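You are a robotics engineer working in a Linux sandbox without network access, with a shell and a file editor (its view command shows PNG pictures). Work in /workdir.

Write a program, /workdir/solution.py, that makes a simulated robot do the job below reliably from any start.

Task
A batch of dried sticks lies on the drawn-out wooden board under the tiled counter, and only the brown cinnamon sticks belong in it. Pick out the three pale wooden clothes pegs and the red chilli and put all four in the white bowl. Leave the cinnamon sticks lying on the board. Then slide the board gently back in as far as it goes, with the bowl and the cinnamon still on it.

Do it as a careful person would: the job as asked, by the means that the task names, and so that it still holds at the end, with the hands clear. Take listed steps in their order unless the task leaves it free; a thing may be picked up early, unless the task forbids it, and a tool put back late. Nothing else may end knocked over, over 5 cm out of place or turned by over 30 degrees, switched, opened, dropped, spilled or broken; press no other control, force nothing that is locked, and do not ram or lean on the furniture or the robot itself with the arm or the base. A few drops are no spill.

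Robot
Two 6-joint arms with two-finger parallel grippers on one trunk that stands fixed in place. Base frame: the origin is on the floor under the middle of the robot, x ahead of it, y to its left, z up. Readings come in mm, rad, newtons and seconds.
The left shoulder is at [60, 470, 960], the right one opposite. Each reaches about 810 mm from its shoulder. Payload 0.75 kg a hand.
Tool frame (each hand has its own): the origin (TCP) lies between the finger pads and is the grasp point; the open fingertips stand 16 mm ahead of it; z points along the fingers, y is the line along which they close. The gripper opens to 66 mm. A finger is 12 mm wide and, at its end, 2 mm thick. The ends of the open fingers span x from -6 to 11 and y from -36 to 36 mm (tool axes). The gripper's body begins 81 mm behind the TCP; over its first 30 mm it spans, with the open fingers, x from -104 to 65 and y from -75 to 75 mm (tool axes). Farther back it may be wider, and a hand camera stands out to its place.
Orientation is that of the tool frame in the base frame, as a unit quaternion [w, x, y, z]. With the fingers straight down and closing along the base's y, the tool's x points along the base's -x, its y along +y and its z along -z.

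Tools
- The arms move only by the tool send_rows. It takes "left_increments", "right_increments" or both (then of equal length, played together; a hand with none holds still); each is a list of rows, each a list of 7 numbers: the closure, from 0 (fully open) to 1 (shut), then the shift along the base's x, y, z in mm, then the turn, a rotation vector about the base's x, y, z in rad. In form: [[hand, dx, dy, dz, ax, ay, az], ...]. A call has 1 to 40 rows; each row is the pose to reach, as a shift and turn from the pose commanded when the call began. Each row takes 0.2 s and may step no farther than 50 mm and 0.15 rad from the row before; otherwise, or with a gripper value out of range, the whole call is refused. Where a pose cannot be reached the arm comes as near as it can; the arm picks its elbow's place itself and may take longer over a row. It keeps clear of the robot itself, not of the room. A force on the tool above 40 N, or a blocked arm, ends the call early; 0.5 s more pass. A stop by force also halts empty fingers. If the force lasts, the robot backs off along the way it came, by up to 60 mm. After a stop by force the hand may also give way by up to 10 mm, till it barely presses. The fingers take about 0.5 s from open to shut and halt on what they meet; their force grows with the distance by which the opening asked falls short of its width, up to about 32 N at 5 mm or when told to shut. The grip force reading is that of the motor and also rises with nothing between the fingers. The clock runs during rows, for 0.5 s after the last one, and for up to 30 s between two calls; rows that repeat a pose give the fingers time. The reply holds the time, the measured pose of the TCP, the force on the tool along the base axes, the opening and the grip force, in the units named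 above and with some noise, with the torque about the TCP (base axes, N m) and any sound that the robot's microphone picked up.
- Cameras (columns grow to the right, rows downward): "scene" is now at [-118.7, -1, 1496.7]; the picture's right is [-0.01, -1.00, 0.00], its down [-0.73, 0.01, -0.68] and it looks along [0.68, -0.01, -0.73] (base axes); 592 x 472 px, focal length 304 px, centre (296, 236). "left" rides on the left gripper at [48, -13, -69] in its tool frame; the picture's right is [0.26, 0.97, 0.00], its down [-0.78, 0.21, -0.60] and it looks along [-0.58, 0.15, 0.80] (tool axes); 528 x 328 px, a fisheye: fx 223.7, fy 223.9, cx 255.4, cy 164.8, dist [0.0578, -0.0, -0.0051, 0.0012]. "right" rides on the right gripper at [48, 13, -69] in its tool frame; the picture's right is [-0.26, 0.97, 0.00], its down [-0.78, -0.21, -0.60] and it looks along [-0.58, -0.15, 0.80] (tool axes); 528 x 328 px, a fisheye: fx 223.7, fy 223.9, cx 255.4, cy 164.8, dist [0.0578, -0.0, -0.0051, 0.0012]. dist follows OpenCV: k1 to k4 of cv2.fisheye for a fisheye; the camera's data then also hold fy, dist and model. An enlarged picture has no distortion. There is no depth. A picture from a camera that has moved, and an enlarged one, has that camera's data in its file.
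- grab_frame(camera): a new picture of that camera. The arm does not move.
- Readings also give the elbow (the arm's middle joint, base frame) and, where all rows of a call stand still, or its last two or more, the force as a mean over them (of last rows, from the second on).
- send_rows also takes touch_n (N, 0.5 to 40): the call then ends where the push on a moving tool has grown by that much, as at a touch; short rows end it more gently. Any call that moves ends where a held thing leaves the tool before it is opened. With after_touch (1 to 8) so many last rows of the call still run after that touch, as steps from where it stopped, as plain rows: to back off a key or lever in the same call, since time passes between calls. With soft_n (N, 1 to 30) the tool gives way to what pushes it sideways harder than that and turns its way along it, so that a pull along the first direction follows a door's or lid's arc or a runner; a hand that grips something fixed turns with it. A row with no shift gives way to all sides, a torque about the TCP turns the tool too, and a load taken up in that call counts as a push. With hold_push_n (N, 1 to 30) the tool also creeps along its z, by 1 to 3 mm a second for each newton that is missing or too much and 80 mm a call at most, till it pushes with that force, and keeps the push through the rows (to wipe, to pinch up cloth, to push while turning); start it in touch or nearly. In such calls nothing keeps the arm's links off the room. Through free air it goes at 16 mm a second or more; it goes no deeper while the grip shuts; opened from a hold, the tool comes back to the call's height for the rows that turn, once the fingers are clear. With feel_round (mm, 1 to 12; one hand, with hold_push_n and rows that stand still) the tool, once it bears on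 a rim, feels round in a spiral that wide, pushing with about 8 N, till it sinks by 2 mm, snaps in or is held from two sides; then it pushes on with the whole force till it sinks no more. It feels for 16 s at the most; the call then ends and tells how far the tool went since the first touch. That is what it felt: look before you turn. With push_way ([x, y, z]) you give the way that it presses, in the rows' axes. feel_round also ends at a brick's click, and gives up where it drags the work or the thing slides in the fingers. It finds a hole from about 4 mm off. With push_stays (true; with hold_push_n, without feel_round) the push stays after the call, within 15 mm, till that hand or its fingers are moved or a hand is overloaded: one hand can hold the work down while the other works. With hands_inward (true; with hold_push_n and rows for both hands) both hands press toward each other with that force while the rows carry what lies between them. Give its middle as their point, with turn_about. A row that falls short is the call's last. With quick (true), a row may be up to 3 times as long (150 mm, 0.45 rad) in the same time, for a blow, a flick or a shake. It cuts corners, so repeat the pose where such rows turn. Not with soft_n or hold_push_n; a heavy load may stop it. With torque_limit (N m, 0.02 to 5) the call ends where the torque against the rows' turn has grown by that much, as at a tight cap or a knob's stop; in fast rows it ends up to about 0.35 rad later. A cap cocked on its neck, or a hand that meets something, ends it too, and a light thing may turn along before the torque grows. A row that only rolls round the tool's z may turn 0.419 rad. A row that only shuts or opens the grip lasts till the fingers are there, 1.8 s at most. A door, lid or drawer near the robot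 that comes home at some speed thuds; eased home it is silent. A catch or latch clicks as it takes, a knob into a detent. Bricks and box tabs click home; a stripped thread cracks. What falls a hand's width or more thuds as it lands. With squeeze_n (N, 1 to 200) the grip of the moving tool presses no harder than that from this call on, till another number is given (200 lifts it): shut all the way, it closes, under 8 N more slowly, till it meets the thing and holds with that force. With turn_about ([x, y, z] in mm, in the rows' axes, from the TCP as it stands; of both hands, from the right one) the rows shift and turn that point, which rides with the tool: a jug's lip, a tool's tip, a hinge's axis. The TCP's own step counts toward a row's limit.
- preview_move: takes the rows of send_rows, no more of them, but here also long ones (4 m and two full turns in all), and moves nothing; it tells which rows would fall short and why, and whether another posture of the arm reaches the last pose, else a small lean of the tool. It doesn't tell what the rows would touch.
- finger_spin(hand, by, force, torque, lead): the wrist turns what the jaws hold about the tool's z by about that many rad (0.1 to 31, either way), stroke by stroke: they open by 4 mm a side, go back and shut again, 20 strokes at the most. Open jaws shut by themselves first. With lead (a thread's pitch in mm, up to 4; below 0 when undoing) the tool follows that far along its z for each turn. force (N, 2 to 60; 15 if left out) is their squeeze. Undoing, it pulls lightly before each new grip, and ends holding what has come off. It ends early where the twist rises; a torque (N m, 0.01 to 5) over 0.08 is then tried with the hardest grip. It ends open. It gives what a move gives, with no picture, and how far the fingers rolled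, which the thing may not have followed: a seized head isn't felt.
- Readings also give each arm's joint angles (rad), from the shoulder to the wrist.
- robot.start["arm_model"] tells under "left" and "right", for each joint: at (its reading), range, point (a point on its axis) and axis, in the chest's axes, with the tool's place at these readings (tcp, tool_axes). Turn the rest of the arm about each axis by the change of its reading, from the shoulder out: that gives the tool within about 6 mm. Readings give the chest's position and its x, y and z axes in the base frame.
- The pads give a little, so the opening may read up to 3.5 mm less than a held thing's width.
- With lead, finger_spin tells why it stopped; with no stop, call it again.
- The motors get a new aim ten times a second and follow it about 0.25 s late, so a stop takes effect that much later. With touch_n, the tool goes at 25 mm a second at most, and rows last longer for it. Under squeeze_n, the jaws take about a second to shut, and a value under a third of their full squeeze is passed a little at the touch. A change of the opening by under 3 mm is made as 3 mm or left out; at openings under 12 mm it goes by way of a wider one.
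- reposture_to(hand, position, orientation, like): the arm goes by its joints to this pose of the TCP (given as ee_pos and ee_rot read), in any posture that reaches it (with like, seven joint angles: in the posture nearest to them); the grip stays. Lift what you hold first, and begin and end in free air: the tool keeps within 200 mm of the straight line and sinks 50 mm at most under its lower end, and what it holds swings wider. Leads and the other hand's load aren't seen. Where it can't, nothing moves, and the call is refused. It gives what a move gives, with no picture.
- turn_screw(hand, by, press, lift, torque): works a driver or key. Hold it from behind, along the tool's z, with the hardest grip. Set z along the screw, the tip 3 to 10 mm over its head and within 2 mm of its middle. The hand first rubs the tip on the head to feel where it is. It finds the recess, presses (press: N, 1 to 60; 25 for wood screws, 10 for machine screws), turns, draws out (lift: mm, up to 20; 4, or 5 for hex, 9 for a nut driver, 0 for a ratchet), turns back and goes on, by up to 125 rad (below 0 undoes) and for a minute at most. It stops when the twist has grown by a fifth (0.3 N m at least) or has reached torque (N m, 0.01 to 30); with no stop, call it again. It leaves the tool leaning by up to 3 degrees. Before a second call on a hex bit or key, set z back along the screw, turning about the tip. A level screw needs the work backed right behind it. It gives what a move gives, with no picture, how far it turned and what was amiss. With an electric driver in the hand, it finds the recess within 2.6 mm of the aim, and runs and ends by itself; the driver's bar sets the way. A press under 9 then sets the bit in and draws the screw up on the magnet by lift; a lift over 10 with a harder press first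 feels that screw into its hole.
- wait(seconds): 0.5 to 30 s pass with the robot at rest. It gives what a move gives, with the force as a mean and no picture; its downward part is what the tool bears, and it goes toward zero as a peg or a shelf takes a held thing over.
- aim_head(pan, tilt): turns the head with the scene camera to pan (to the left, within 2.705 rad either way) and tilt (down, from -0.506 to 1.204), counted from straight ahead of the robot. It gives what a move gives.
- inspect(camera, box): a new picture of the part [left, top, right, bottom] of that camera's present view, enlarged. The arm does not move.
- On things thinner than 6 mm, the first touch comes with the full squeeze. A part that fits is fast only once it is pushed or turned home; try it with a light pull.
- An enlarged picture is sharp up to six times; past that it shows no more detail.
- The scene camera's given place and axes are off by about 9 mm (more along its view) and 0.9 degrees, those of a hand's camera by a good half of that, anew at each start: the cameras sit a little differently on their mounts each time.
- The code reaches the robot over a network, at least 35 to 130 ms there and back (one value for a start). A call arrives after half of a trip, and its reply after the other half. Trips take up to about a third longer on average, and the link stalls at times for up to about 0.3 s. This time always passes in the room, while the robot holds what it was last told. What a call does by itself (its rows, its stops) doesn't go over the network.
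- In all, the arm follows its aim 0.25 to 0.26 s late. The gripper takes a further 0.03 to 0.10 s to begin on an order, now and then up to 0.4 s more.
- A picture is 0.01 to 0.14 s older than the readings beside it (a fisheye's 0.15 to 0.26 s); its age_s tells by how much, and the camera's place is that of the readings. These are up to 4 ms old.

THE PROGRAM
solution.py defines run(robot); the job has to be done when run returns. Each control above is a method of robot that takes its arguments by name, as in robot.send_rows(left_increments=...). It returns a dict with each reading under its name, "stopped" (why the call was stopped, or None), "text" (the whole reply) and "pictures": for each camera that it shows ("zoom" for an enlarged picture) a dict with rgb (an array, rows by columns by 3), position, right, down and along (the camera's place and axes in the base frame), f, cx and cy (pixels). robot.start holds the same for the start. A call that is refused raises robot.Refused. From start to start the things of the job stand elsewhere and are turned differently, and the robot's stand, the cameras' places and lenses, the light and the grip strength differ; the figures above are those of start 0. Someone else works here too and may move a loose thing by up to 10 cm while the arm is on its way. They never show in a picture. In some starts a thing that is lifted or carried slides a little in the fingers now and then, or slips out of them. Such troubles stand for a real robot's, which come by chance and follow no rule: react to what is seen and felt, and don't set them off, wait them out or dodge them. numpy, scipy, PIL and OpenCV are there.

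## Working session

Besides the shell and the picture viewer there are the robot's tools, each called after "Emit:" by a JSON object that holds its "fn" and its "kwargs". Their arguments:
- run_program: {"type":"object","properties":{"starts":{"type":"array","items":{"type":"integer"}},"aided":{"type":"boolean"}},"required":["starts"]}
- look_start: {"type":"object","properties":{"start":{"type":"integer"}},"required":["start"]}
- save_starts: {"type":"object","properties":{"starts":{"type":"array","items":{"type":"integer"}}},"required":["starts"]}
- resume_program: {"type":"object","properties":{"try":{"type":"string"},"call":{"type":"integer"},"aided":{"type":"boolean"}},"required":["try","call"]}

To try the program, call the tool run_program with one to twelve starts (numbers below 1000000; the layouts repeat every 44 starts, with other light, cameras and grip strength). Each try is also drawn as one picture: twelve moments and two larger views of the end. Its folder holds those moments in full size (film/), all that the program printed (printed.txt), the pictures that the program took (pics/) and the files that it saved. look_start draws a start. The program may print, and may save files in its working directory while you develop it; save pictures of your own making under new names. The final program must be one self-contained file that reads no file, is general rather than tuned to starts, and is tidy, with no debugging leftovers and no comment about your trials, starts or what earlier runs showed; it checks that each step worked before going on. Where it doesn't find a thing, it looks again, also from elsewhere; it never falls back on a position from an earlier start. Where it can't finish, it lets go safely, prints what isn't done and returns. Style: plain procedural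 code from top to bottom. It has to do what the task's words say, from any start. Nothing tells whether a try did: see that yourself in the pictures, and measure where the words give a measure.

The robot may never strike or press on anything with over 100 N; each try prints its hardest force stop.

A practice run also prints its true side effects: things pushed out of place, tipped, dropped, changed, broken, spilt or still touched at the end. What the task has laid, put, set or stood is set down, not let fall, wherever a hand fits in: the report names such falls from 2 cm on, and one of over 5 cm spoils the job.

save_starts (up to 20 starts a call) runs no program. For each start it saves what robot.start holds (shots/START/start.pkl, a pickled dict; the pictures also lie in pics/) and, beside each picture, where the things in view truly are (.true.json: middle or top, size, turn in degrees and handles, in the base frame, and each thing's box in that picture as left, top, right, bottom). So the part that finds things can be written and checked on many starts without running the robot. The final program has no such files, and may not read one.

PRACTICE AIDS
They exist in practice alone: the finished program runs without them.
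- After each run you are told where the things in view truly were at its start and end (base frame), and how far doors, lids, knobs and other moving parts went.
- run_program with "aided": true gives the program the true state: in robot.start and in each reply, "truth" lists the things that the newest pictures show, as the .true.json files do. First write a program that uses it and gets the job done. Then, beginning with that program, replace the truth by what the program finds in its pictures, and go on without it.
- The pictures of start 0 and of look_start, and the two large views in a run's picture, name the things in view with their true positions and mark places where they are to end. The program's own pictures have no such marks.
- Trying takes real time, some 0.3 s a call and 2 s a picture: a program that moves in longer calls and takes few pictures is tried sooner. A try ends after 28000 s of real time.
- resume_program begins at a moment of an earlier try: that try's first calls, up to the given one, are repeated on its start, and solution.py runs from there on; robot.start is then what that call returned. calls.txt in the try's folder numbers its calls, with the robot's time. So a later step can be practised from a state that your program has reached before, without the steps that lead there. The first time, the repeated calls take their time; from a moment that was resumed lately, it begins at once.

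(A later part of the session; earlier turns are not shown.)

```bash
cd /workdir; cat dev/parts/p2_vision.py
```

```text
# ---------------------------------------------------------------- pictures

def project(picture, points):
    """Pixels at which the points appear; far outside for points behind the camera."""
    offset = points - picture["position"]
    x, y, z = offset @ picture["right"], offset @ picture["down"], offset @ picture["along"]
    if picture.get("model") == "fisheye":
        radius = np.hypot(x, y) + 1e-9
        angle = np.minimum(np.arctan2(radius, z), 1.5)
        scale = angle * np.polyval([*picture["dist"][::-1], 1.0], angle ** 2) / radius
    else:
        scale = 1.0 / np.maximum(z, 1.0)
    return np.stack([picture["cx"] + picture["f"] * x * scale,
                     picture["cy"] + picture.get("fy", picture["f"]) * y * scale], -1)


def sample(image, pixels):
    """The image's values at a two-dimensional array of pixels, zero outside of it."""
    pixels = np.clip(pixels, -9, 9999).astype(np.float32)
    return cv2.remap(image.astype(np.float32), pixels[..., 0], pixels[..., 1], cv2.INTER_LINEAR)


def top_view(picture, middle, half, height, step):
    """The picture as seen on a level square: its points, log colours and which are in sight."""
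    ticks = np.arange(-half, half + step / 2, step)
    x, y = np.meshgrid(middle[0] + ticks, middle[1] + ticks)
    points = np.stack([x, y, np.full_like(x, height)], -1)
    pixels = project(picture, points)
    clear = picture.get("clear", np.ones(picture["rgb"].shape[:2]))
    return points, np.log(sample(picture["rgb"], pixels) + 4.0), sample(clear, pixels) > 0.99


def cast(picture, points, height):
    """Where the points seem to lie on the level plane at this height."""
    eye = picture["position"]
    return eye + (points - eye) * ((eye[2] - height) / np.maximum(eye[2] - points[..., 2], 1.0))[..., None]


def fill_hull(shape, pixels):
    mask = np.zeros(shape, np.uint8)
    corners = np.round(np.clip(pixels, -4000, 4000) * 16).astype(np.int32)
    cv2.fillConvexPoly(mask, cv2.convexHull(corners.reshape(-1, 2)), 1, shift=4)
    return mask > 0


def grow(mask, pixels):
    """The mask widened by so many pixels, or narrowed where that number is negative."""
    disc = cv2.getStructuringElement(cv2.MORPH_ELLIPSE, (2 * abs(pixels) + 1,) * 2)
    return (cv2.dilate if pixels > 0 else cv2.erode)(mask.astype(np.uint8), disc) > 0


def match(image, weights):
    """The weighted sum of the image round each of its points."""
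    return cv2.filter2D(image.astype(np.float32), -1, weights, borderType=cv2.BORDER_CONSTANT)


def peak(score, points):
    """The place of the highest score, refined between the grid's points, and that score."""
    row, column = np.unravel_index(score.argmax(), score.shape)
    near = np.s_[max(row - 2, 0):row + 3, max(column - 2, 0):column + 3]
    weight = np.maximum(score[near] - 0.85 * abs(score[row, column]), 0.0) + 1e-9
    return np.tensordot(weight, points[near], 2) / weight.sum(), score[row, column]


def log_colour(picture):
    return np.log(cv2.GaussianBlur(picture["rgb"].astype(np.float32), (0, 0), 0.8) + 4.0)


def climb(contrast, x, widths):
    """Improve the numbers x for the highest contrast(x, width), with ever narrower edges."""
    for width in widths:
        simplex = np.vstack([x, x + 0.55 * width * np.eye(len(x))])
        x = minimize(lambda x: -contrast(x, width), x, method="Nelder-Mead",
                     options={"initial_simplex": simplex, "xatol": 0.2, "fatol": 1e-4}).x
    return x


# ---------------------------------------------------------------- the board

def board_axes(board):
    """The direction in which the board slides in, and the one across it to the left."""
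    return unit(board["heading"]), unit(board["heading"] + np.pi / 2)


def on_board(board, points):
    """How far behind the board's front and how far to the left of its middle the points lie."""
    inward, left = board_axes(board)
    return (points - board["front"]) @ inward, (points - board["front"]) @ left


def inside_edge(board, points):
    """How far the points lie inside the board's outline."""
    depth, side = on_board(board, points)
    ahead = np.maximum(BOARD_NOSE - depth, 0.0) / BOARD_NOSE
    across = np.abs(side) / BOARD_HALF_WIDTH + 1e-9
    radius = np.hypot(ahead, across)
    return (1.0 - radius) * radius / np.hypot(ahead / BOARD_NOSE, across / BOARD_HALF_WIDTH)


def board_outline(board, eye):
    """Points round the free part of the board as the eye sees it, and their outward normals."""
    inward, left = board_axes(board)
    angle = np.linspace(-np.pi / 2, np.pi / 2, 61)
    straight = np.linspace(BOARD_NOSE, BOARD_NOSE + 150.0, 12)
    depth = np.r_[straight, BOARD_NOSE * (1 - np.cos(angle)), straight]
    angle = np.r_[np.full(12, -np.pi / 2), angle, np.full(12, np.pi / 2)]
    points = board["front"] + np.outer(depth, inward) + np.outer(BOARD_HALF_WIDTH * np.sin(angle), left)
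    normals = np.outer(-np.cos(angle) / BOARD_NOSE, inward) + np.outer(np.sin(angle) / BOARD_HALF_WIDTH, left)
    normals /= norm(normals)[:, None]
    facing = ((eye - points) * normals).sum(1) > 0
    return points - np.outer(facing, BOARD_THICKNESS * UP), normals


def woodness(picture):
    """How strongly each pixel has the board's warm yellow, from 0 to 1."""
    red, green, blue = np.moveaxis(cv2.GaussianBlur(picture["rgb"].astype(np.float32), (0, 0), 0.8), -1, 0)
    yellow = np.maximum(np.minimum(green - blue, 0.7 * (red - blue)), 0.0)
    return np.minimum(yellow / max(np.percentile(yellow, 95), 1.0), 1.0)


def edge_contrast(picture, wood, points, normals, width):
    """For each point, how much more wood there is just inside it than just outside."""
    offsets = np.array([-1.0, -0.4, 0.4, 1.0])[:, None, None] * width * normals
    values = sample(wood, project(picture, points + offsets))
    return values[:2].mean(0) - values[2:].mean(0)


def spot_board(picture):
    """Search for the board's shape wherever both arms could reach its front. Gives a rough pose."""
    step = 10.0
    points, _, _ = top_view(picture, (500.0, 0.0), 1000.0, BOARD_TOP, step)
    wood = sample(woodness(picture), project(picture, points)) ** 2
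    reach = np.max([norm(level(points - shoulder)) for shoulder in SHOULDER.values()], 0)
    x, y = np.meshgrid(*[np.arange(-660.0, 661.0, step)] * 2)
    around = np.stack([x, y, np.zeros_like(x)], -1)
    found = []
    for heading in np.radians(np.arange(-72, 73, 8)):
        trial = {"front": np.zeros(3), "heading": heading}
        inside, depth = inside_edge(trial, around), on_board(trial, around)[0]
        top = (inside > 0) & (depth < 420)
        beyond = (inside > -60) & (depth < 580) & ((inside < -10) | (depth > 520))
        score = match(wood, top / top.sum() - beyond / beyond.sum())
        front, fit = peak(np.where(reach < 850, score, -1.0), points)
        found.append({"front": front, "heading": heading, "fit": fit})
    return max(found, key=lambda board: board["fit"])


def advanced(picture, distance):
    """The picture with its camera moved along its view."""
    return dict(picture, position=picture["position"] + distance * picture["along"])


def fit_board(picture, rough):
    """Fit the board's outline, the rail over it, and how much nearer the camera is than it says."""
    wood, colour = woodness(picture), log_colour(picture)
    warmth = np.minimum(colour[..., 0] - colour[..., 2], 1.0)

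    def pose(x):
        return {"front": np.array([x[0], x[1], BOARD_TOP]), "heading": x[2] / 300.0, "counter": x[3], "advance": 3 * x[4]}

    def contrast(x, width):
        board = pose(x)
        view = advanced(picture, board["advance"])
        inward, left = board_axes(board)
        rail = level(board["front"]) + board["counter"] * inward + RAIL_BOTTOM * UP + np.outer(np.arange(-270, 271, 20), left)
        return (edge_contrast(view, wood, *board_outline(board, view["position"]), width).mean()
                + 0.5 * edge_contrast(view, warmth, rail, np.tile(inward, (len(rail), 1)), width).mean())

    fits = []
    for advance in (-10.0, 0.0, 10.0):
        x = max(([*rough["front"][:2], 300.0 * rough["heading"], depth, advance] for depth in range(380, 560, 5)),
                key=lambda x: contrast(x, 30.0))
        x = climb(contrast, np.array(x), (30.0, 15.0, 8.0, 4.0))
        fits.append(dict(pose(x), fit=contrast(x, 6.0)))
    return max(fits, key=lambda board: board["fit"])


# ---------------------------------------------------------------- the bowl

def bowl_points(middle):
    rings = BOWL_PROFILE[:, :1, None] * unit(np.linspace(0, 2 * np.pi, 48, endpoint=False))
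    return level(middle) + rings + BOWL_PROFILE[:, 1:, None] * UP


def find_bowl(picture, board, guess, radius):
    """Match the bowl's white silhouette within this radius of the guess. Gives the middle of its rim and the fit."""
    step, guess = 2.0, level(guess) + RIM_HEIGHT * UP
    for half in (radius, 20.0):
        points, colour, seen = top_view(picture, guess, half + 150.0, RIM_HEIGHT, step)
        if seen.sum() < 500:
            return guess, 0.0
        blue = colour[..., 2] - colour[..., 0]
        wood, china = np.percentile(blue[seen], [20, 97])
        white = np.clip((blue - wood) / max(china - wood, 0.5) * 4.0 - 2.2, -1.0, 1.0) * seen
        outline = (cast(picture, bowl_points(guess), RIM_HEIGHT) - guess)[..., :2] / step + 75
        body, mouth = fill_hull((151, 151), outline), fill_hull((151, 151), outline[-1])
        inner, outer = mouth & ~grow(mouth, -4), grow(mouth, 4) & ~body
        shape = 0.4 * inner / inner.sum() - 0.4 * outer / outer.sum() + 0.2 * mouth / mouth.sum()
        possible = (inside_edge(board, points) > -10.0) & (on_board(board, points)[0] < board["counter"] - 40.0)
        guess, fit = peak(np.where(possible & (norm(level(points - guess)) < half), match(white, shape), -1.0), points)
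    return guess, fit


def fit_rim(picture, guess):
    """Fit the bowl's rim with its height and tilt left free. Gives its middle, its upward normal and the fit."""
    around = unit(np.linspace(0, 2 * np.pi, 120, endpoint=False))
    inside = project(picture, guess + np.array([0.65, 0.85])[:, None, None] * RIM_RADIUS * around)
    seen = sample(picture["clear"], inside) > 0.99
    if seen.sum() < 40:
        return guess, UP, 0.0
    colour, white = log_colour(picture), 1.0
    for value, spread in ((colour[..., 2] - colour[..., 0], 0.23), (colour[..., 2], 0.35)):
        white = white * np.clip(2.0 + (value - np.percentile(sample(value, inside)[seen], 70)) / spread, 0.0, 1.0)

    def contrast(x, width):
        rim = project(picture, x[:3] + RIM_RADIUS * around + np.outer(around[:, :2] @ x[3:], UP))
        outward = (np.roll(rim, 1, 0) - np.roll(rim, -1, 0))[:, ::-1] * (1.0, -1.0)
        pixels = rim + np.array([-1.0, -0.4, 0.4, 1.0])[:, None, None] * 1.5 * width * outward / norm(outward)[:, None]
        values, clear = sample(white, pixels), sample(picture["clear"], pixels).min(0) > 0.99
        unlikely = ((x[2] - RIM_HEIGHT) / 70.0) ** 2 + (norm(x[3:]) / 30.0) ** 2
        return (values[:2].mean(0) - values[2:].mean(0))[clear].sum() / (clear.sum() + 20.0) - unlikely

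    x = climb(contrast, np.r_[guess, 0.0, 0.0], (12.0, 6.0, 2.5))
    return x[:3], np.r_[-x[3:] / RIM_RADIUS, 1.0], contrast(x, 3.0)


# ---------------------------------------------------------------- pegs, chilli and cinnamon

def from_thing(thing, points):
    """Distance of the points from the thing's surface."""
    offset, axis = points - thing["at"], unit(thing["yaw"])
    half = (LENGTH[thing["kind"]] - THICKNESS) / 2
    return norm(offset - np.clip(offset @ axis, -half, half)[..., None] * axis) - THICKNESS / 2


def bar(kind, yaw, offsets, step):
    """Weights that take the mean over a thing lying at this yaw, less the mean round about it."""
    along, across = np.abs(offsets @ unit(yaw)), np.abs(offsets @ unit(yaw + np.pi / 2))

    def box(margin):
        return (np.clip((LENGTH[kind] / 2 + margin - along) / step + 0.5, 0.0, 1.0)
                * np.clip((THICKNESS / 2 + margin - across) / step + 0.5, 0.0, 1.0))

    body, around = box(0.0), box(9.0) - box(1.0)
    return (body / body.sum() - around / around.sum()).astype(np.float32)


def evidence(colour, seen, step):
    """For each kind of thing, how clearly each point's colour differs from the board's in that way."""
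    def against_board(value):
        value = np.where(seen, value - np.median(value[seen]), 0.0)
        coarse = np.clip(value * 200 + 128, 0, 255).astype(np.uint8)
        return (value - (cv2.medianBlur(coarse, 2 * int(24 / step) + 1) - 128.0) / 200) * seen

    pale = against_board(colour[..., 1] - colour[..., 0])
    ruddy = -against_board(colour[..., 1] - 0.7 * colour[..., 0] - 0.3 * colour[..., 2])
    red = cv2.morphologyEx(np.clip((ruddy - 0.25) / 0.15, 0.0, 1.0), cv2.MORPH_CLOSE, np.ones((int(8 / step),) * 2))
    return {"peg": np.clip(pale / 0.1, 0.0, 1.0) * (ruddy < 0.08),
            "chilli": red,
            "cinnamon": np.clip((ruddy - 0.05) / 0.1, 0.0, 1.0) * ~grow(red > 0.9, int(3 / step))}


def find_bars(kind, proof, points, doubt, step, most, unseen=None):
    """The best places for things of one kind, given the doubt about each place, each with its fit from 0 to 1.

    With `unseen`, a thing may run on into that part of the view.
    """
    yaws = np.radians(np.arange(0, 180, 6))
    x, y = np.meshgrid(*[np.arange(-round(57 / step), round(57 / step) + 1) * step] * 2)
    shapes = [bar(kind, yaw, np.stack([x, y, np.zeros_like(x)], -1), step) for yaw in yaws]
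    scores = np.array([match(proof, shape) for shape in shapes])
    if unseen is not None:
        scores += [0.5 * match(unseen, np.maximum(shape, 0.0)) for shape in shapes]
    score, found = scores.max(0) - doubt, []
    for _ in range(most):
        at, by_yaw = peak(score, points)[0], scores.reshape(len(yaws), -1)[:, score.argmax()]
        weight = np.maximum(by_yaw - 0.8 * abs(by_yaw.max()), 0.0) + 1e-9
        thing = {"kind": kind, "at": at, "yaw": np.angle(weight @ np.exp(2j * yaws)) / 2}
        found.append(dict(thing, fit=float((bar(kind, thing["yaw"], points - at, step) * proof).sum())))
        distance = from_thing(thing, points)
        proof = proof * (distance > 3.0)
        score[distance < 8.0] = -1.0
    return sorted(found, key=lambda thing: -thing["fit"])


def board_view(picture, world, middle, half, step, margin):
    """A top view at the things' height. Only the bare board counts as seen, not the bowl or what is beyond the edge."""
    points, colour, seen = top_view(picture, middle, half, BOARD_TOP + THICKNESS / 2, step)
    below = cast(picture, points, BOARD_TOP)
    bowl = fill_hull(seen.shape, (cast(picture, bowl_points(world["bowl"]), points[0, 0, 2]) - points[0, 0])[..., :2] / step)
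    seen &= (inside_edge(world, below) > margin) & (on_board(world, below)[0] < world["counter"] + 15.0)
    return points, colour, seen & ~grow(bowl, int(margin / step))


def find_things(picture, world, margin):
    """Everything that may be lying on the board, looking no nearer than the margin to its edge and the bowl."""
    step = 1.5
    points, colour, seen = board_view(picture, world, world["front"] + 230.0 * board_axes(world)[0], 390.0, step, margin)
    if seen.sum() < 2000:
        return []
    proofs, doubt = evidence(colour, seen, step), 1.0 * (inside_edge(world, points) < 0)
    return [thing for kind in LENGTH for thing in find_bars(kind, proofs[kind], points, doubt, step, 6)
            if thing["fit"] > 0.55 * SURE_FIT[kind]]


def find_again(picture, world, thing, radius):
    """The best place for this thing within about the radius of where it was taken to be."""
    step = 1.0
    points, colour, seen = board_view(picture, world, thing["at"], radius + 80.0, step, 2.0)
    if seen.sum() < 2000:
        return dict(thing, fit=0.0)
    proof, distance = evidence(colour, seen, step)[thing["kind"]], norm(points - thing["at"])
    doubt = np.maximum(distance - 22.0, 0.0) / 100.0 + (distance > radius)
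    return find_bars(thing["kind"], proof, points, doubt, step, 1, unseen=~seen)[0]
```

```bash
cd /workdir; cat dev/parts/p3_plan.py
```

```text
# ---------------------------------------------------------------- planning

def shortfall(value, wanted, scale):
    return (np.maximum(wanted - value, 0.0) / scale) ** 2


def from_bowl(world, points, hollow=False):
    """Distance of the points from the bowl, taken as solid or, for a hand that reaches in, as a wall."""
    radius, height = norm(level(points - world["bowl"])), points[..., 2] - world["bowl"][2] + RIM_HEIGHT
    wall = radius - np.interp(height, BOWL_PROFILE[:, 1], BOWL_PROFILE[:, 0])
    if hollow:
        wall = np.abs(wall + 2.0) - 2.0
    return np.where(height > RIM_HEIGHT, np.hypot(np.maximum(wall, 0.0), height - RIM_HEIGHT), 0.9 * wall)


def from_counter(world, points):
    return np.hypot(np.maximum(world["counter"] - on_board(world, points)[0], 0.0),
                    np.maximum(points[..., 2] - COUNTER_TOP, 0.0))


def hover(position, rotation, height):
    """The place this high over a pose: straight above it at first, then back along the fingers."""
    straight = min(height, 18.0)
    return position + straight * UP + (height - straight) * rotation[..., 2] / rotation[..., 2:, 2]


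def reach_cost(hand, position, rotation, heights):
    """What it costs to come near the arm's limits at the pose(s) and over them."""
    slack = np.min([solve_joints(hand, hover(position, rotation, height), rotation)[1] for height in heights], 0)
    return np.where(slack > 2.0, shortfall(slack, 22.0, 10.0), np.inf)


def room_cost(world, position, rotation, opening, things, heights):
    """What it costs to bring the gripper near the bowl, the furniture and these things."""
    fingers, body = gripper_points(opening)
    points = np.vstack([fingers, body])
    room = np.full(len(position), np.inf)
    for height in heights:
        placed = carried(points, hover(position, rotation, height), rotation)
        room = np.min([room, from_bowl(world, placed).min(1), from_counter(world, placed).min(1),
                       placed[:, len(fingers):, 2].min(1) - BOARD_TOP], 0)
    cost = np.where(room > 2.0, shortfall(room, 25.0, 9.0), np.inf)
    low = carried(np.vstack([fingers[:48], gripper_points(THICKNESS)[0][:48], body]), position, rotation)
    for thing in things:
        gap = from_thing(thing, low).min(1)
        cost += np.where(gap > -1.0, shortfall(gap, 12.0, 5.0), np.inf)
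    return cost


def cheapest(cost, extra):
    """The index and cost of the best candidate. The dearer `extra` cost is only worked out as far as needed."""
    order = np.argsort(cost)
    best, least = order[0], np.inf
    for first in range(0, len(order), 400):
        batch = order[first:first + 400]
        batch = batch[cost[batch] < least]
        if len(batch) == 0:
            break
        total = cost[batch] + extra(batch)
        if total.min() < least:
            best, least = batch[total.argmin()], total.min()
    return best, least


def tip_down(point, rotation, opening):
    """The TCP's place(s) at which the fingertips just touch the board on either side of the point."""
    lowest = 5.0 * np.abs(rotation[..., 2, 0]) + opening / 2 * np.abs(rotation[..., 2, 1])
    return level(point) + (BOARD_TOP + lowest)[..., None] * UP - FINGERTIP * rotation[..., 2]


def plan_grasp(hand, world, thing, keep=None):
    """The best way for this hand to take the thing; with `keep`, one near that earlier plan."""
    end, skew, pitch, roll, offset = grid((0, 180), (0, -12, 12, -24, 24, -35, 35, -45, 45), (-15, 0, 10, 20, 28, 34, 40, 45, 52),
                                          (0, -8, 8, -15, 15), np.arange(-3, 4) * 0.12 * LENGTH[thing["kind"]])
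    rotation = attitude(thing["yaw"] + np.radians(end + skew), np.radians(pitch), np.radians(roll))
    point = thing["at"] + offset[:, None] * unit(thing["yaw"] + np.radians(end))
    others = [other for other in world["things"] if other is not thing and norm(other["at"] - thing["at"]) < 220.0]
    cost = (skew / 25) ** 2 + (roll / 10) ** 2 + (5.5 * offset / LENGTH[thing["kind"]]) ** 2 + ((pitch - 22) / 35) ** 2
    if keep is not None:
        cost += (norm(turn_between(keep["rotation"], rotation)) / 0.25) ** 2 + ((offset - keep["offset"]) / 14) ** 2
    width = THICKNESS / np.cos(np.radians(skew)) + 14.0 * np.abs(np.tan(np.radians(skew)))
    plans = []
    for opening in (46.0, 34.0, 25.0):
        position = tip_down(point, rotation, opening)
        play = (opening - width) / 2
        base = np.where(play > 4.0, cost + shortfall(play, 14.0, 6.0), np.inf) + (opening * np.sin(np.radians(roll)) / 9) ** 2
        best, total = cheapest(base + reach_cost(hand, position, rotation, (0.0, NEAR_HEIGHT, FAR_HEIGHT)),
                               lambda i: room_cost(world, position[i], rotation[i], opening, others, (0.0, NEAR_HEIGHT, 60.0)))
        plans.append({"hand": hand, "position": position[best], "rotation": rotation[best], "opening": opening,
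                      "offset": offset[best], "cost": total})
    return min(plans, key=lambda plan: plan["cost"])


def hold_of(kind, rotation, offset):
    """How a thing that was taken off the board in this attitude lies in the tool frame."""
    axis = np.cross(rotation[:, 1], UP)
    axis /= norm(axis)
    middle = FINGERTIP * rotation[:, 2] + (THICKNESS / 2 - 5.0 * abs(rotation[2, 0])) * UP - offset * axis
    return {"kind": kind, "middle": middle @ rotation, "axis": axis @ rotation}


def plan_release(hand, world, hold):
    """The best pose in which to lay the held thing in the bowl, on what is there already."""
    pile = world["bowl"][2] - RIM_HEIGHT + BOARD_TOP + PILE[min(len(world["in_bowl"]), len(PILE) - 1)]
    outward = bearing(world["bowl"] - SHOULDER[hand])
    turn, pitch, roll, short, height = grid((0, -20, 20, -40, 40), np.arange(5, 46, 5), (0, -12, 12), (-8, 0, 8, 16), np.arange(6, 43, 4))
    rotation = attitude(outward + np.radians(turn), np.radians(pitch), np.radians(roll))
    middle = level(world["bowl"]) - short[:, None] * unit(outward) + (pile + height)[:, None] * UP
    position = middle - rotation @ hold["middle"]
    reach = (LENGTH[hold["kind"]] - THICKNESS) / 2
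    ends = carried(hold["middle"] + np.outer([-reach, reach], hold["axis"]), position, rotation)
    fits = np.minimum((-from_bowl(world, ends) - 4.0).min(1), ends[..., 2].min(1) - pile + 1.0) - THICKNESS / 2
    cost = (height / 14) ** 2 + (short / 12) ** 2 + (turn / 60) ** 2 + (roll / 20) ** 2 + shortfall(fits, 4.0, 4.0)
    cost = np.where(fits > 0.0, cost, np.inf) + reach_cost(hand, position, rotation, (0.0, NEAR_HEIGHT, FAR_HEIGHT))
    points = np.vstack(gripper_points(RELEASE_OPENING))

    def room(i):
        placed = carried(points, position[i], rotation[i])
        gap = np.minimum(from_bowl(world, placed, hollow=True), from_counter(world, placed)).min(1)
        return np.where(gap > 3.0, shortfall(gap, 16.0, 6.0), np.inf)

    best, total = cheapest(cost, room)
    return {"position": position[best], "rotation": rotation[best], "cost": total}


def plan_relay(hand, world, hold, facing):
    """Where on the board to lay the held thing, level as it was taken, so that the other hand can take it."""
    other = "left" if hand == "right" else "right"
    inward, left = board_axes(world)
    depth, side, turn = grid(np.arange(50, 260, 25), np.arange(-200, 201, 25), np.arange(-180, 180, 15))
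    spot = world["front"] + depth[:, None] * inward + side[:, None] * left + THICKNESS / 2 * UP
    rotation = Rotation.from_euler("z", turn, degrees=True).as_matrix() @ facing
    position, axis = spot - rotation @ hold["middle"], rotation @ hold["axis"]
    ends = spot[:, None] + np.outer([-0.5, 0.0, 0.5], np.ones(3)) * LENGTH[hold["kind"]] * axis[:, None]
    gap = np.min([inside_edge(world, ends) - 10.0, from_bowl(world, ends) - 35.0,
                  *[from_thing(thing, ends) for thing in world["things"]]], 0).min(1)
    cost = np.where(gap > 15.0, shortfall(gap, 45.0, 15.0), np.inf) + reach_cost(hand, position, rotation, (0.0, NEAR_HEIGHT, FAR_HEIGHT))
    takes = [attitude(bearing(way * axis), np.radians(pitch)) for way in (1, -1) for pitch in (15, 33)]
    costs = np.array([reach_cost(other, tip_down(spot, take, 46.0), take, (0.0, NEAR_HEIGHT, FAR_HEIGHT)) for take in takes])
    take = np.array(takes)[costs.argmin(0), np.arange(len(spot))]

    def room(i):
        return (room_cost(world, position[i], rotation[i], RELEASE_OPENING, world["things"], (0.0, 60.0))
                + room_cost(world, tip_down(spot[i], take[i], 46.0), take[i], 46.0, world["things"], (0.0, 60.0)))

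    best, total = cheapest(cost + costs.min(0) + (norm(level(position - pose(hand)[0])) / 300) ** 2, room)
    return {"position": position[best], "rotation": rotation[best], "cost": total}


def travel_left(world, spots, leeway):
    """How much farther the board may go in with the bowl on these spots.

    The bowl is too tall to pass under the counter, and it must not end out of place: it has to stay
    within the leeway either of its place on the board or of its place in the room.
    """
    depth, side = on_board(world, spots)
    forward, aside = world["bowl_place"][0] - depth, world["bowl_place"][1] - side
    till_astray = forward - world["slid"] + np.sqrt(np.maximum(leeway ** 2 - aside ** 2, 0.0))
    till_astray = np.where(np.hypot(forward, aside) < leeway, np.inf, np.where(np.abs(aside) < leeway, till_astray, -np.inf))
    return np.minimum(np.minimum(world["counter"] - depth - RIM_RADIUS - 4.0, world["counter"] - BOARD_HOME + 16.0), till_astray)


def plan_draw(world):
    """How far to draw the bowl toward the front so that the board goes in farthest. None where it may stay."""
    inward, left = board_axes(world)
    length, astray = np.arange(-80.0, 360.0, 2.0), world["bowl_place"][1] - on_board(world, world["bowl"])[1]
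    shift = np.outer(astray * (1.0 - np.exp(-np.abs(length) / RIM_RADIUS)), left) - np.outer(length, inward)
    spots = world["bowl"] + shift
    worth = travel_left(world, spots, LEEWAY - 6.0) - 0.02 * np.abs(length)
    worth[inside_edge(world, spots) < BOWL_PROFILE[0, 0] + 12.0] = -np.inf
    way = level(world["bowl"]) + np.linspace(0.0, 1.0, 20)[:, None, None] * shift + (BOARD_TOP + THICKNESS / 2) * UP
    for thing in world["things"]:
        gap = from_thing(thing, way) - BOWL_PROFILE[1, 0]
        worth[gap.min(0) < np.minimum(gap[0] - 0.5, 6.0)] = -np.inf
    secure = inside_edge(world, world["bowl"]) > BOWL_PROFILE[0, 0]
    staying = travel_left(world, world["bowl"], LEEWAY) if secure else -np.inf
    return length[worth.argmax()] if worth.max() > staying + 7.0 else None


def plan_hook(hand, world, length):
    """How this hand can hook one fingertip inside the bowl and draw it this far toward the front.

    The bowl swings into line behind the fingertip and turns as it does. So the fingertip runs along
    the line through the bowl's own place, which also undoes what an earlier draw has turned.
    """
    inward, left = board_axes(world)
    aside = np.clip(world["bowl_place"][1] - on_board(world, world["bowl"])[1], -30.0, 30.0)
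    pull, ahead = -np.sign(length) * inward, np.sqrt(HOOK_RADIUS ** 2 - aside ** 2)
    way, turn, pitch, roll = grid((-1, 1), (0, 15, 30, 40, 50), np.arange(0, 43, 7), np.arange(-21, 29, 7))
    rotation = attitude(bearing(pull) + np.radians(way * (90 - turn)), np.radians(pitch), np.radians(way * roll))
    tip = way[:, None] * HOOK_OPENING / 2 * rotation[..., 1] + FINGERTIP * rotation[..., 2]
    touch = world["bowl"] + aside * left + ahead * pull - HOOK_DEPTH * UP - tip
    start, shift = touch - 13.0 * pull, (13.0 + abs(length) + 0.6 * (HOOK_RADIUS - ahead)) * pull
    cost = ((pitch / 35) ** 2 + (turn / 60) ** 2 + ((roll - 7) / 20) ** 2
            + reach_cost(hand, start, rotation, (0.0, 36.0, 90.0)) + reach_cost(hand, start + shift, rotation, (0.0, 60.0)))
    fingers, body = gripper_points(HOOK_OPENING)
    flank = fingers[(fingers[:, 1] > 0) & (fingers[:, 2] < FINGERTIP - 10.0)]

    def room(i):
        placed = np.hstack([carried(np.vstack([fingers, body]), hover(start[i], rotation[i], height), rotation[i]) for height in (0.0, 18.0, 36.0)])
        gap = np.minimum(from_bowl(world, placed, hollow=True), from_counter(world, placed) - 10.0).min(1)
        placed = carried(flank * np.where([False, True, False], way[i, None, None], 1.0), touch[i] - 10.0 * UP, rotation[i])
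        clear = np.where(placed[..., 2] < world["bowl"][2], -from_bowl(world, placed) - 4.0, np.inf).min(1)
        return np.where(gap > 3.0, shortfall(gap, 12.0, 5.0) + shortfall(clear, 3.0, 3.5), np.inf)

    best, total = cheapest(cost, room)
    return {"hand": hand, "position": start[best], "rotation": rotation[best], "shift": shift, "cost": total}


def plan_push(hand, world, distance):
    """Where and how this hand's shut fingers can push on the board's edge over the whole distance."""
    inward, left = board_axes(world)
    side, turn, pitch = grid(np.arange(-215, 216, 10), np.arange(-75, 76, 15), (15, 25, 35))
    depth = BOARD_NOSE * (1 - np.sqrt(1 - (side / BOARD_HALF_WIDTH) ** 2))
    rotation = attitude(world["heading"] + np.radians(turn), np.radians(pitch))
    position = (world["front"] + np.outer(depth - 5.0, inward) + np.outer(side, left)
                - 0.65 * BOARD_THICKNESS * UP - FINGERTIP * rotation[..., 2])
    cost = (side / 130) ** 2 + (turn / 50) ** 2 + ((pitch - 25) / 15) ** 2
    cost = cost + reach_cost(hand, position - PUSH_RUN_UP * inward, rotation, (0.0, NEAR_HEIGHT, 130.0))
    for share in (0.5, 1.0):
        cost = cost + reach_cost(hand, position + (share * distance + 10.0) * inward, rotation, (0.0,))
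    points = np.vstack(gripper_points(0.0))

    def room(i):
        placed = carried(points, position[i], rotation[i])
        gap = np.min([from_bowl(world, placed) - 15.0, from_counter(world, placed + distance * inward),
                      *[from_thing(thing, placed) + 15.0 for thing in world["things"]]], 0).min(1)
        return np.where(gap > 10.0, shortfall(gap, 35.0, 10.0), np.inf)

    best, total = cheapest(cost, room)
    return {"hand": hand, "position": position[best], "rotation": rotation[best], "cost": total}
```

```bash
cd /workdir; cat dev/parts/p4_job.py; cat dev/dbg.py
```

```text
# ---------------------------------------------------------------- looking

def overview(robot, scene):
    """An enlarged picture of the board from the head camera, whose distance is corrected."""
    return advanced(robot.inspect(camera="scene", box=scene["box"])["pictures"]["zoom"], scene["advance"])


def hand_picture(robot, hand):
    """A picture from the hand's camera, with the part that the lens and the fingers leave clear."""
    latest.update(robot.grab_frame(camera=hand))
    picture = latest["pictures"][hand]
    rows, columns = np.indices(picture["rgb"].shape[:2])
    covered = np.hypot(columns - picture["cx"], rows - picture["cy"]) > 1.15 * picture["f"]
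    fingers = gripper_points(latest[f"{hand}_opening"])[0]
    for side in (-1, 1):
        covered |= fill_hull(rows.shape, project(picture, carried(fingers[side * fingers[:, 1] > 0], *pose(hand))))
    return dict(picture, clear=~grow(covered, 10))


def sight_bowl(robot, hand, world):
    """The middle of the bowl's rim as this hand finds it from where it is, or None."""
    picture, position = hand_picture(robot, hand), pose(hand)[0]
    rough = find_bowl(picture, world, world["bowl"], 130.0)[0]
    guesses = [world["bowl"], *[cast(picture, rough, RIM_HEIGHT + error) for error in (-16.0, -4.0, 8.0)]]
    middle, normal, fit = max((fit_rim(picture, guess) for guess in guesses), key=lambda rim: rim[2])
    return position + Rotation.from_rotvec(np.cross(normal, UP)).apply(middle - position) if fit > 0.4 else None


def find_board(robot):
    """Turn the head until the board is in view, and measure it. Gives None if it is nowhere."""
    for pan, tilt in ((0.05, 0.78), (0.4, 0.8), (-0.35, 0.8), (0.05, 0.6)):
        robot.aim_head(pan=pan, tilt=tilt)
        picture = robot.grab_frame(camera="scene")["pictures"]["scene"]
        rough = spot_board(picture)
        inward, left = board_axes(rough)
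        depth, side = np.array([(-70, 0), (10, 250), (10, -250), (200, 380), (200, -380), (560, 360), (560, -360)]).T
        corners = project(picture, rough["front"] + np.outer(depth, inward) + np.outer(side, left))
        size = np.array(picture["rgb"].shape[1::-1])
        box = [int(value) for value in (*np.clip(corners.min(0), 0, size - 20), *np.clip(corners.max(0), 20, size))]
        board = fit_board(overview(robot, {"box": box, "advance": 0.0}), rough)
        if board["fit"] > 0.6:
            return dict(board, box=box)
    return None


def measure_slide(picture, scene):
    """How far the board has gone in since it was first seen."""
    wood, inward = woodness(picture), board_axes(scene)[0]
    points, normals = board_outline(scene, picture["position"])
    nose = normals @ inward < -0.5
    slides = np.arange(-60.0, scene["counter"] - 100.0)
    fits = [edge_contrast(picture, wood, points[nose] + slide * inward, normals[nose], 5.0).mean() for slide in slides]
    return slides[np.argmax(fits)]


def shift_world(world, offset):
    world["front"], world["bowl"] = world["front"] + offset, world["bowl"] + offset
    world["offset"] = world["offset"] + offset
    for thing in world["things"]:
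        thing["at"] = thing["at"] + offset


def note_bowl(scene, world):
    """Keep track of the bowl's own place on the board, which goes along where someone else moves the bowl."""
    here = np.array(on_board(world, world["bowl"]))
    if scene["bowl_seen"] is not None and norm(here - scene["bowl_seen"]) > 22.0:
        scene["bowl_place"] = scene["bowl_place"] + here - scene["bowl_seen"]
    scene["bowl_seen"], world["bowl_place"] = here, scene["bowl_place"]


def survey(robot, scene):
    """Where the board, the bowl and the things are now, as the hands would find them. None without a bowl."""
    for hand in SHOULDER:
        park(robot, hand)
    for _ in range(3):
        picture = overview(robot, scene)
        slid, inward = measure_slide(picture, scene), board_axes(scene)[0]
        world = {"front": scene["front"] + slid * inward, "heading": scene["heading"], "counter": scene["counter"] - slid,
                 "slid": slid, "in_bowl": scene["in_bowl"], "offset": np.zeros(3)}
        world["bowl"], fit = find_bowl(picture, world, world["front"] + 230.0 * inward, 330.0)
        if fit > 0.45:
            note_bowl(scene, world)
            world["things"] = find_things(picture, world, 5.0)
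            shift_world(world, np.median(scene["offsets"] or np.zeros((1, 3)), 0))
            return world
    return None


def strays_among(scene, world, things):
    """The pegs and chillies among these things, each with the hands that have tried to take it there."""
    strays = []
    for thing in things:
        if thing["kind"] in WANTED:
            thing["tried"] = [hand for hand, place in scene["tried"] if norm(place - on_board(world, thing["at"])) < 15.0]
            missing = scene["in_bowl"].count(thing["kind"]) < WANTED[thing["kind"]]
            if thing["fit"] > SURE_FIT[thing["kind"]] or (missing and len(thing["tried"]) < 2):
                strays.append(thing)
    return strays


def look_behind_bowl(robot, scene, world):
    """Look for pegs and chilli with the hands' cameras, from either side of the bowl."""
    for hand in SHOULDER:
        outward = level(world["bowl"] + 80.0 * unit(0.0) - SHOULDER[hand])
        heading = bearing(outward)
        place = SHOULDER[hand] + min(norm(outward) - 130.0, 640.0) * unit(heading) + 30.0 * UP
        closure[hand] = 0.0
        swing(robot, hand, place, attitude(heading, 0.45))
        strays = strays_among(scene, world, find_things(hand_picture(robot, hand), world, 18.0))
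        park(robot, hand)
        if strays:
            return strays
    return []


# ---------------------------------------------------------------- pegs and chilli

def holding(hand):
    return 3.0 < latest[f"{hand}_opening"] < 17.0


def close_in(robot, scene, world, thing, grasp):
    """Bring the open fingers just over the thing, under the hand's camera. Gives the grasp as it stands then, or None."""
    hand, height, radius = grasp["hand"], FAR_HEIGHT, 60.0
    closure[hand] = 1.0 - grasp["opening"] / FULL_OPENING
    if not swing(robot, hand, hover(grasp["position"], grasp["rotation"], height), grasp["rotation"]):
        return None
    for _ in range(6):
        seen = find_again(hand_picture(robot, hand), world, thing, radius)
        miss = level(seen["at"] - thing["at"])
        moved = abs(np.sin(seen["yaw"] - thing["yaw"])) > 0.4 or (norm(miss) > 28.0 and not thing["tried"])
        if moved or seen["fit"] < 0.7 * SURE_FIT[thing["kind"]]:
            return None
        shift_world(world, miss)
        thing["yaw"] = seen["yaw"]
        earlier, grasp = grasp, plan_grasp(hand, world, thing, keep=grasp)
        if np.isinf(grasp["cost"]):
            # Distances are what a low camera tells least well, and along the thing they matter little.
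            shift_world(world, -(miss @ unit(thing["yaw"])) * unit(thing["yaw"]))
            grasp = plan_grasp(hand, world, thing, keep=earlier)
        if np.isinf(grasp["cost"]):
            return None
        scene["offsets"].append(world["offset"])
        closure[hand] = 1.0 - grasp["opening"] / FULL_OPENING
        position, rotation = pose(hand)
        astray = norm(level(hover(grasp["position"], grasp["rotation"], height) - position))
        if height == NEAR_HEIGHT and astray < 7.0 and norm(turn_between(rotation, grasp["rotation"])) < 0.12:
            return grasp
        height, radius = max(height - 45.0, NEAR_HEIGHT), 30.0
        if not settle(robot, hand, hover(grasp["position"], grasp["rotation"], height), grasp["rotation"], tolerance=height / 5):
            return None
    return None


def pick(robot, thing, grasp):
    """Go down till the fingertips touch the board, and lift the thing. Gives the hold, or None."""
    hand = grasp["hand"]
    lower(robot, hand, grasp["position"] - 14.0 * UP, grasp["rotation"])
    hold = hold_of(thing["kind"], pose(hand)[1], grasp["offset"])
    shut(robot, hand, SQUEEZE[thing["kind"]])
    if not holding(hand):
        open_to(robot, hand, grasp["opening"])
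        return None
    rise(robot, hand, CLEAR_HEIGHT)
    return hold if holding(hand) else None


def let_go(robot, hand):
    """Open a little and draw the fingers out. Tells whether they held the thing till then."""
    held = holding(hand)
    open_to(robot, hand, RELEASE_OPENING)
    rise(robot, hand, CLEAR_HEIGHT)
    return held


def put_in_bowl(robot, hand, world, hold):
    """Carry the held thing to the bowl under the hand's camera, and lay it in. Tells whether it did."""
    height = FAR_HEIGHT
    for _ in range(9):
        release = plan_release(hand, world, hold)
        if np.isinf(release["cost"]) or not holding(hand):
            return False
        over = hover(release["position"], release["rotation"], height)
        if height == FAR_HEIGHT:
            rise(robot, hand, CLEAR_HEIGHT)
            arrived = swing(robot, hand, over, release["rotation"])
        else:
            arrived = settle(robot, hand, over, release["rotation"], tolerance=height / 5)
        if not arrived:
            height = FAR_HEIGHT
        elif height > NEAR_HEIGHT:
            bowl = sight_bowl(robot, hand, world)
            if bowl is None:
                return False
            height = FAR_HEIGHT if norm(bowl - world["bowl"]) > 35.0 else max(height - 45.0, NEAR_HEIGHT)
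            world["bowl"] = bowl
        elif lower(robot, hand, release["position"], release["rotation"]) < 20.0:
            return let_go(robot, hand)
        else:
            height = FAR_HEIGHT
    return False


def lay_on_board(robot, hand, world, hold, grasp):
    """Lay the held thing down on a free place that the other hand reaches, or else back where it was."""
    rise(robot, hand, CLEAR_HEIGHT)
    relay = plan_relay(hand, world, hold, grasp["rotation"])
    position, rotation = ((grasp if np.isinf(relay["cost"]) else relay)[key] for key in ("position", "rotation"))
    swing(robot, hand, hover(position, rotation, FAR_HEIGHT), rotation)
    if holding(hand):
        settle(robot, hand, hover(position, rotation, NEAR_HEIGHT), rotation, tolerance=8.0)
        lower(robot, hand, position - 8.0 * UP, rotation)
    let_go(robot, hand)


def choose(world, strays):
    """The thing to take next with its grasp, and whether that hand reaches into the bowl."""
    to_bowl = {hand: plan_release(hand, world, hold_of("peg", attitude(0.0, 0.45), 0.0))["cost"] for hand in SHOULDER}
    limit = min(max(7.0, min(to_bowl.values())), 15.0)
    options = []
    for thing in strays:
        later = 10.0 * (thing["kind"] != "chilli") + 30.0 * (thing["fit"] < SURE_FIT[thing["kind"]])
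        for hand in SHOULDER:
            grasp, direct, tries = plan_grasp(hand, world, thing), to_bowl[hand] <= limit, thing["tried"].count(hand)
            cost = grasp["cost"] + later + (0.3 * to_bowl[hand] if direct else 12.0) + (2.0 * tries ** 2 if tries < 4 else np.inf)
            options.append((cost, thing, grasp, direct))
    return min(options, key=lambda option: option[0])


def sort_things(robot, scene):
    """Put the pegs and the chilli in the bowl. Gives what isn't done, or None."""
    for _ in range(30):
        world = survey(robot, scene)
        if world is None:
            return "the bowl was not found"
        strays = strays_among(scene, world, world["things"])
        if not strays and len(scene["in_bowl"]) < sum(WANTED.values()):
            strays = look_behind_bowl(robot, scene, world)
            world["things"] += strays
        if not strays:
            return None
        cost, thing, grasp, direct = choose(world, strays)
        if (np.isinf(cost) or not direct) and draw_bowl(robot, scene, world):
            continue
        if np.isinf(cost):
            return f"a {thing['kind']} lies where no hand can take it"
        hand = grasp["hand"]
        scene["tried"].append((hand, np.array(on_board(world, thing["at"]))))
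        grasp = close_in(robot, scene, world, thing, grasp)
        hold = grasp and pick(robot, thing, grasp)
        if hold is None:
            continue
        world["things"] = [other for other in world["things"] if other is not thing]
        if direct and put_in_bowl(robot, hand, world, hold):
            scene["in_bowl"].append(thing["kind"])
        elif holding(hand):
            lay_on_board(robot, hand, world, hold, grasp)
    return "a peg or the chilli is still on the board"


# ---------------------------------------------------------------- the bowl and the board

def draw_bowl(robot, scene, world):
    """Where the bowl would stop the board early, hook a finger in it and draw it forward. Tells whether that was tried."""
    length = plan_draw(world)
    if length is None or scene["draws"] >= 8:
        return False
    # A long way is gone in two draws, so that the second can straighten the bowl.
    hook = min((plan_hook(hand, world, length - 90.0 * (length > 130.0)) for hand in SHOULDER), key=lambda plan: plan["cost"])
    if np.isinf(hook["cost"]):
        return False
    scene["draws"] += 1
    hand, position, rotation, shift = (hook[key] for key in ("hand", "position", "rotation", "shift"))
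    closure[hand] = 1.0 - HOOK_OPENING / FULL_OPENING
    if not swing(robot, hand, hover(position, rotation, 90.0), rotation):
        return True
    for height in (55.0, 36.0):
        bowl = sight_bowl(robot, hand, world)
        if bowl is None or norm(level(bowl - world["bowl"])) > 35.0:
            return True
        position, world["bowl"] = position + bowl - world["bowl"], bowl
        if not settle(robot, hand, hover(position, rotation, height), rotation, tolerance=height / 7):
            return True
    scene["bowl_seen"] = None
    if lower(robot, hand, position, rotation) < 8.0:
        send(robot, hand, [[0.0, 0.0, 12.0, 0.0, 0.0, 0.0]])    # takes up the play of the joints
        for share in np.linspace(0.0, 1.0, int(norm(shift) / 20.0) + 2)[1:]:
            if not glide(robot, hand, position + share * shift, rotation, step=7.0):
                break
        glide(robot, hand, pose(hand)[0] + 6.0 * UP - 12.0 * shift / norm(shift), rotation, step=7.0)
    rise(robot, hand, CLEAR_HEIGHT)
    return True


def make_room(robot, scene):
    """Set the bowl where it lets the board go in farthest. Gives what isn't done, or None."""
    while True:
        world = survey(robot, scene)
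        if world is None:
            return "the bowl was not found"
        if not draw_bowl(robot, scene, world):
            return None


def push_board(robot, scene, world, goal):
    """Push the board in slowly, watching its edge, till it has slid this far. Tells whether it met its stop first."""
    push = min((plan_push(hand, world, goal - world["slid"]) for hand in SHOULDER), key=lambda plan: plan["cost"])
    if np.isinf(push["cost"]):
        return False
    hand, rotation, inward = push["hand"], push["rotation"], board_axes(world)[0]
    start = push["position"] - PUSH_RUN_UP * inward
    closure[hand] = 1.0
    if not (swing(robot, hand, hover(start, rotation, 130.0), rotation) and settle(robot, hand, start, rotation, tolerance=8.0)
            and settle(robot, hand, start + 25.0 * inward, rotation, tolerance=6.0)):
        return False
    slid, pressed, home = world["slid"], 0.0, False
    for _ in range(40):
        gone = (pose(hand)[0] - start) @ inward
        slipped_off = gone - (slid - world["slid"]) > PUSH_RUN_UP + 45.0
        if slid > goal - 2.0 or slipped_off or home or pressed > 40.0:
            break
        step = np.clip(0.5 * (goal - slid), 4.0, 25.0)
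        if not glide(robot, hand, start + (gone + step) * inward, rotation, step=step / 4):
            pressed = np.inf
        gain = (pose(hand)[0] - start) @ inward - gone
        pressed = pressed + step - gain if gain < 0.35 * step else 0.0
        slid = measure_slide(overview(robot, scene), scene)
        home = pressed > 11.0 and scene["counter"] - slid < BOARD_HOME + 16.0
    glide(robot, hand, pose(hand)[0] - 60.0 * inward, rotation)
    return home


def slide_board_in(robot, scene):
    """Slide the board in till it meets its stop or the bowl allows no more. Gives what isn't done, or None."""
    world = survey(robot, scene)
    if world is None:
        return "the bowl was not found"
    goal = world["slid"] + max(travel_left(world, world["bowl"], LEEWAY) - 3.0, 0.0)
    for _ in range(4):
        home = push_board(robot, scene, world, goal)
        world = survey(robot, scene)
        if world is None:
            return "the bowl is no longer seen on the board"
        if home:
            return None
        if world["slid"] > goal - 8.0:
            short = world["counter"] - BOARD_HOME
            return f"the bowl keeps the board about {short:.0f} mm from its stop" if short > 10.0 else None
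    return "the board would not slide in all the way"


def do_job(robot):
    """Gives what isn't done, or None."""
    for hand in SHOULDER:
        park(robot, hand)
    scene = find_board(robot)
    if scene is None:
        return "the board was not found"
    scene.update(offsets=[], tried=[], in_bowl=[], draws=0, bowl_place=np.zeros(2), bowl_seen=np.zeros(2))
    # Drawing the bowl forward may uncover something, so the board is looked over once more.
    problem = sort_things(robot, scene) or make_room(robot, scene) or sort_things(robot, scene)
    if problem:
        return f"{problem}, so the board stays out"
    if len(scene["in_bowl"]) < sum(WANTED.values()):
        print(f"Only {len(scene['in_bowl'])} things were laid in the bowl, but no other peg or chilli is to be seen on the board.")
    return slide_board_in(robot, scene)


def run(robot):
    latest.update(robot.start)
    closure.update(left=0.0, right=0.0)
    try:
        problem = do_job(robot)
    except robot.Refused as refusal:
        problem = f"the robot refused a step ({refusal})"
    for hand in SHOULDER:
        if closure[hand] == 1.0 and holding(hand):
            position, rotation = pose(hand)
            lower(robot, hand, level(position) + BOARD_TOP * UP, rotation)
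            let_go(robot, hand)
        park(robot, hand)
    if problem:
        print(f"Not done: {problem}.")


# ================= debug wrapper (practice only)
import functools, pickle, time, traceback
np.set_printoptions(precision=1, suppress=True, linewidth=200)
LOG = open("log.txt", "w"); REC = []
def log(*a): print(*a, file=LOG, flush=True)
def _ang(R):
    a = Rotation.from_matrix(R).as_euler('ZXY', degrees=True); return (round(a[0]), round((360 - a[2]) % 360 - 180), round(a[1]))
def _fmt(v):
        return '{' + ' '.join(f"{k}={_fmt(x)}" for k, x in v.items() if k not in ('rgb', 'clear', 'right', 'down', 'along', 'dist', 'box', 'offsets')) + '}'
    if isinstance(v, (list, tuple)): return '[' + ', '.join(_fmt(x) for x in v) + ']'
    if isinstance(v, np.ndarray): return str(_ang(v)) if v.shape == (3, 3) else str(v)
    if isinstance(v, (float, np.floating)): return f"{v:.2f}"
    return str(v)
class Spy:
    def __init__(s, r): s.r = r; s.n = 0; s.truth = {}
    def __getattr__(s, k):
        f = getattr(s.r, k)
        if k in ('start', 'Refused'): return f
        def g(**kw):
            r = f(**kw); s.n += 1
            if r.get('truth') and r.get('pictures'):
                s.truth = r['truth']
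                log('      TRUTH', ' '.join(f"{t['name'].split()[-1]}{[round(x) for x in t['centre']]}{t.get('yaw', t.get('now'))}" + (f"T{t['tilt']}" if t.get('tilt') else '') for t in s.truth))
            if k == 'send_rows':
                h = 'left' if 'left_increments' in kw else 'right'; rows = kw[h + '_increments']
                extra = [l for l in r['text'].split('\n') if not l.startswith(('left_', 'right_', 'chest', 'head', 'clock', 'left joints', 'right joints'))]
                log(f"   #{s.n} t{r['clock']:.0f} {h[0]} n{len(rows)} d{np.array(rows[-1][1:4])} a{np.degrees(rows[-1][4:])} -> {np.array(r[h+'_ee_pos'])} F{np.array(r[h+'_wrist_force'])} op{r[h+'_opening']} g{r[h+'_grasp_force']}", r['stopped'] or '', ' '.join(extra)[:300])
                CALLS.append((s.n, h, rows, {k: v for k, v in r.items() if k.startswith(h) or k in ('clock', 'stopped')}))
                if r['stopped'] or any(w in r['text'] for w in ('thud', 'knock', 'clink', 'heard')): print(f"#{s.n}", (r['stopped'] or ' '.join(extra))[:90])
            else: log(f"   #{s.n} {k} {kw}")
            return r
        return g
CALLS = []
def _trace(name):
    f = globals()[name]
    @functools.wraps(f)
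    def g(*a, **k):
        if name in BIG: log(f"> {name}", _fmt([x for x in a[1:] if not (isinstance(x, dict) and ('things' in x or 'box' in x))]))
        snap = pickle.dumps([({kk: vv for kk, vv in x.items() if kk not in ('rgb', 'clear')} if isinstance(x, dict) else x) for x in a]) if name in KEEP else None
        r = f(*a, **k)
        if name in KEEP: REC.append(dict(name=name, call=SPY.n, args=pickle.loads(snap), result=r, truth=SPY.truth, latest={k: v for k, v in latest.items() if k.startswith(('left', 'right'))}))
        log(f"< {name}", _fmt(r))
        if name in SAY and (not r or name in ('draw_bowl', 'lay_on_board', 'look_behind_bowl')): print(f"#{SPY.n} {name}", _fmt(r)[:100])
        return r
    globals()[name] = g
BIG = ('close_in', 'pick', 'put_in_bowl', 'lay_on_board', 'draw_bowl', 'push_board', 'lower', 'settle', 'look_behind_bowl')
KEEP = ('find_again', 'find_bowl', 'find_things', 'measure_slide')
SAY = ('close_in', 'push_board', 'pick', 'put_in_bowl', 'lay_on_board', 'draw_bowl', 'look_behind_bowl')
for _n in BIG + ('find_board', 'survey', 'find_again', 'find_bowl', 'find_things', 'measure_slide', 'plan_relay', 'shut', 'plan_draw', 'plan_hook', 'sight_bowl', 'fit_rim', 'plan_push', 'choose'): _trace(_n)
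_run = run
def run(robot):
    global SPY
    SPY = Spy(robot); t0 = time.time()
    try: _run(SPY)
    except Exception: traceback.print_exc(); print(traceback.format_exc()[-900:])
    print('calls', SPY.n, 'clock', latest['clock'], 'real', round(time.time() - t0))
    pickle.dump(dict(rec=REC, calls=CALLS), open('rec.pkl', 'wb'))
```

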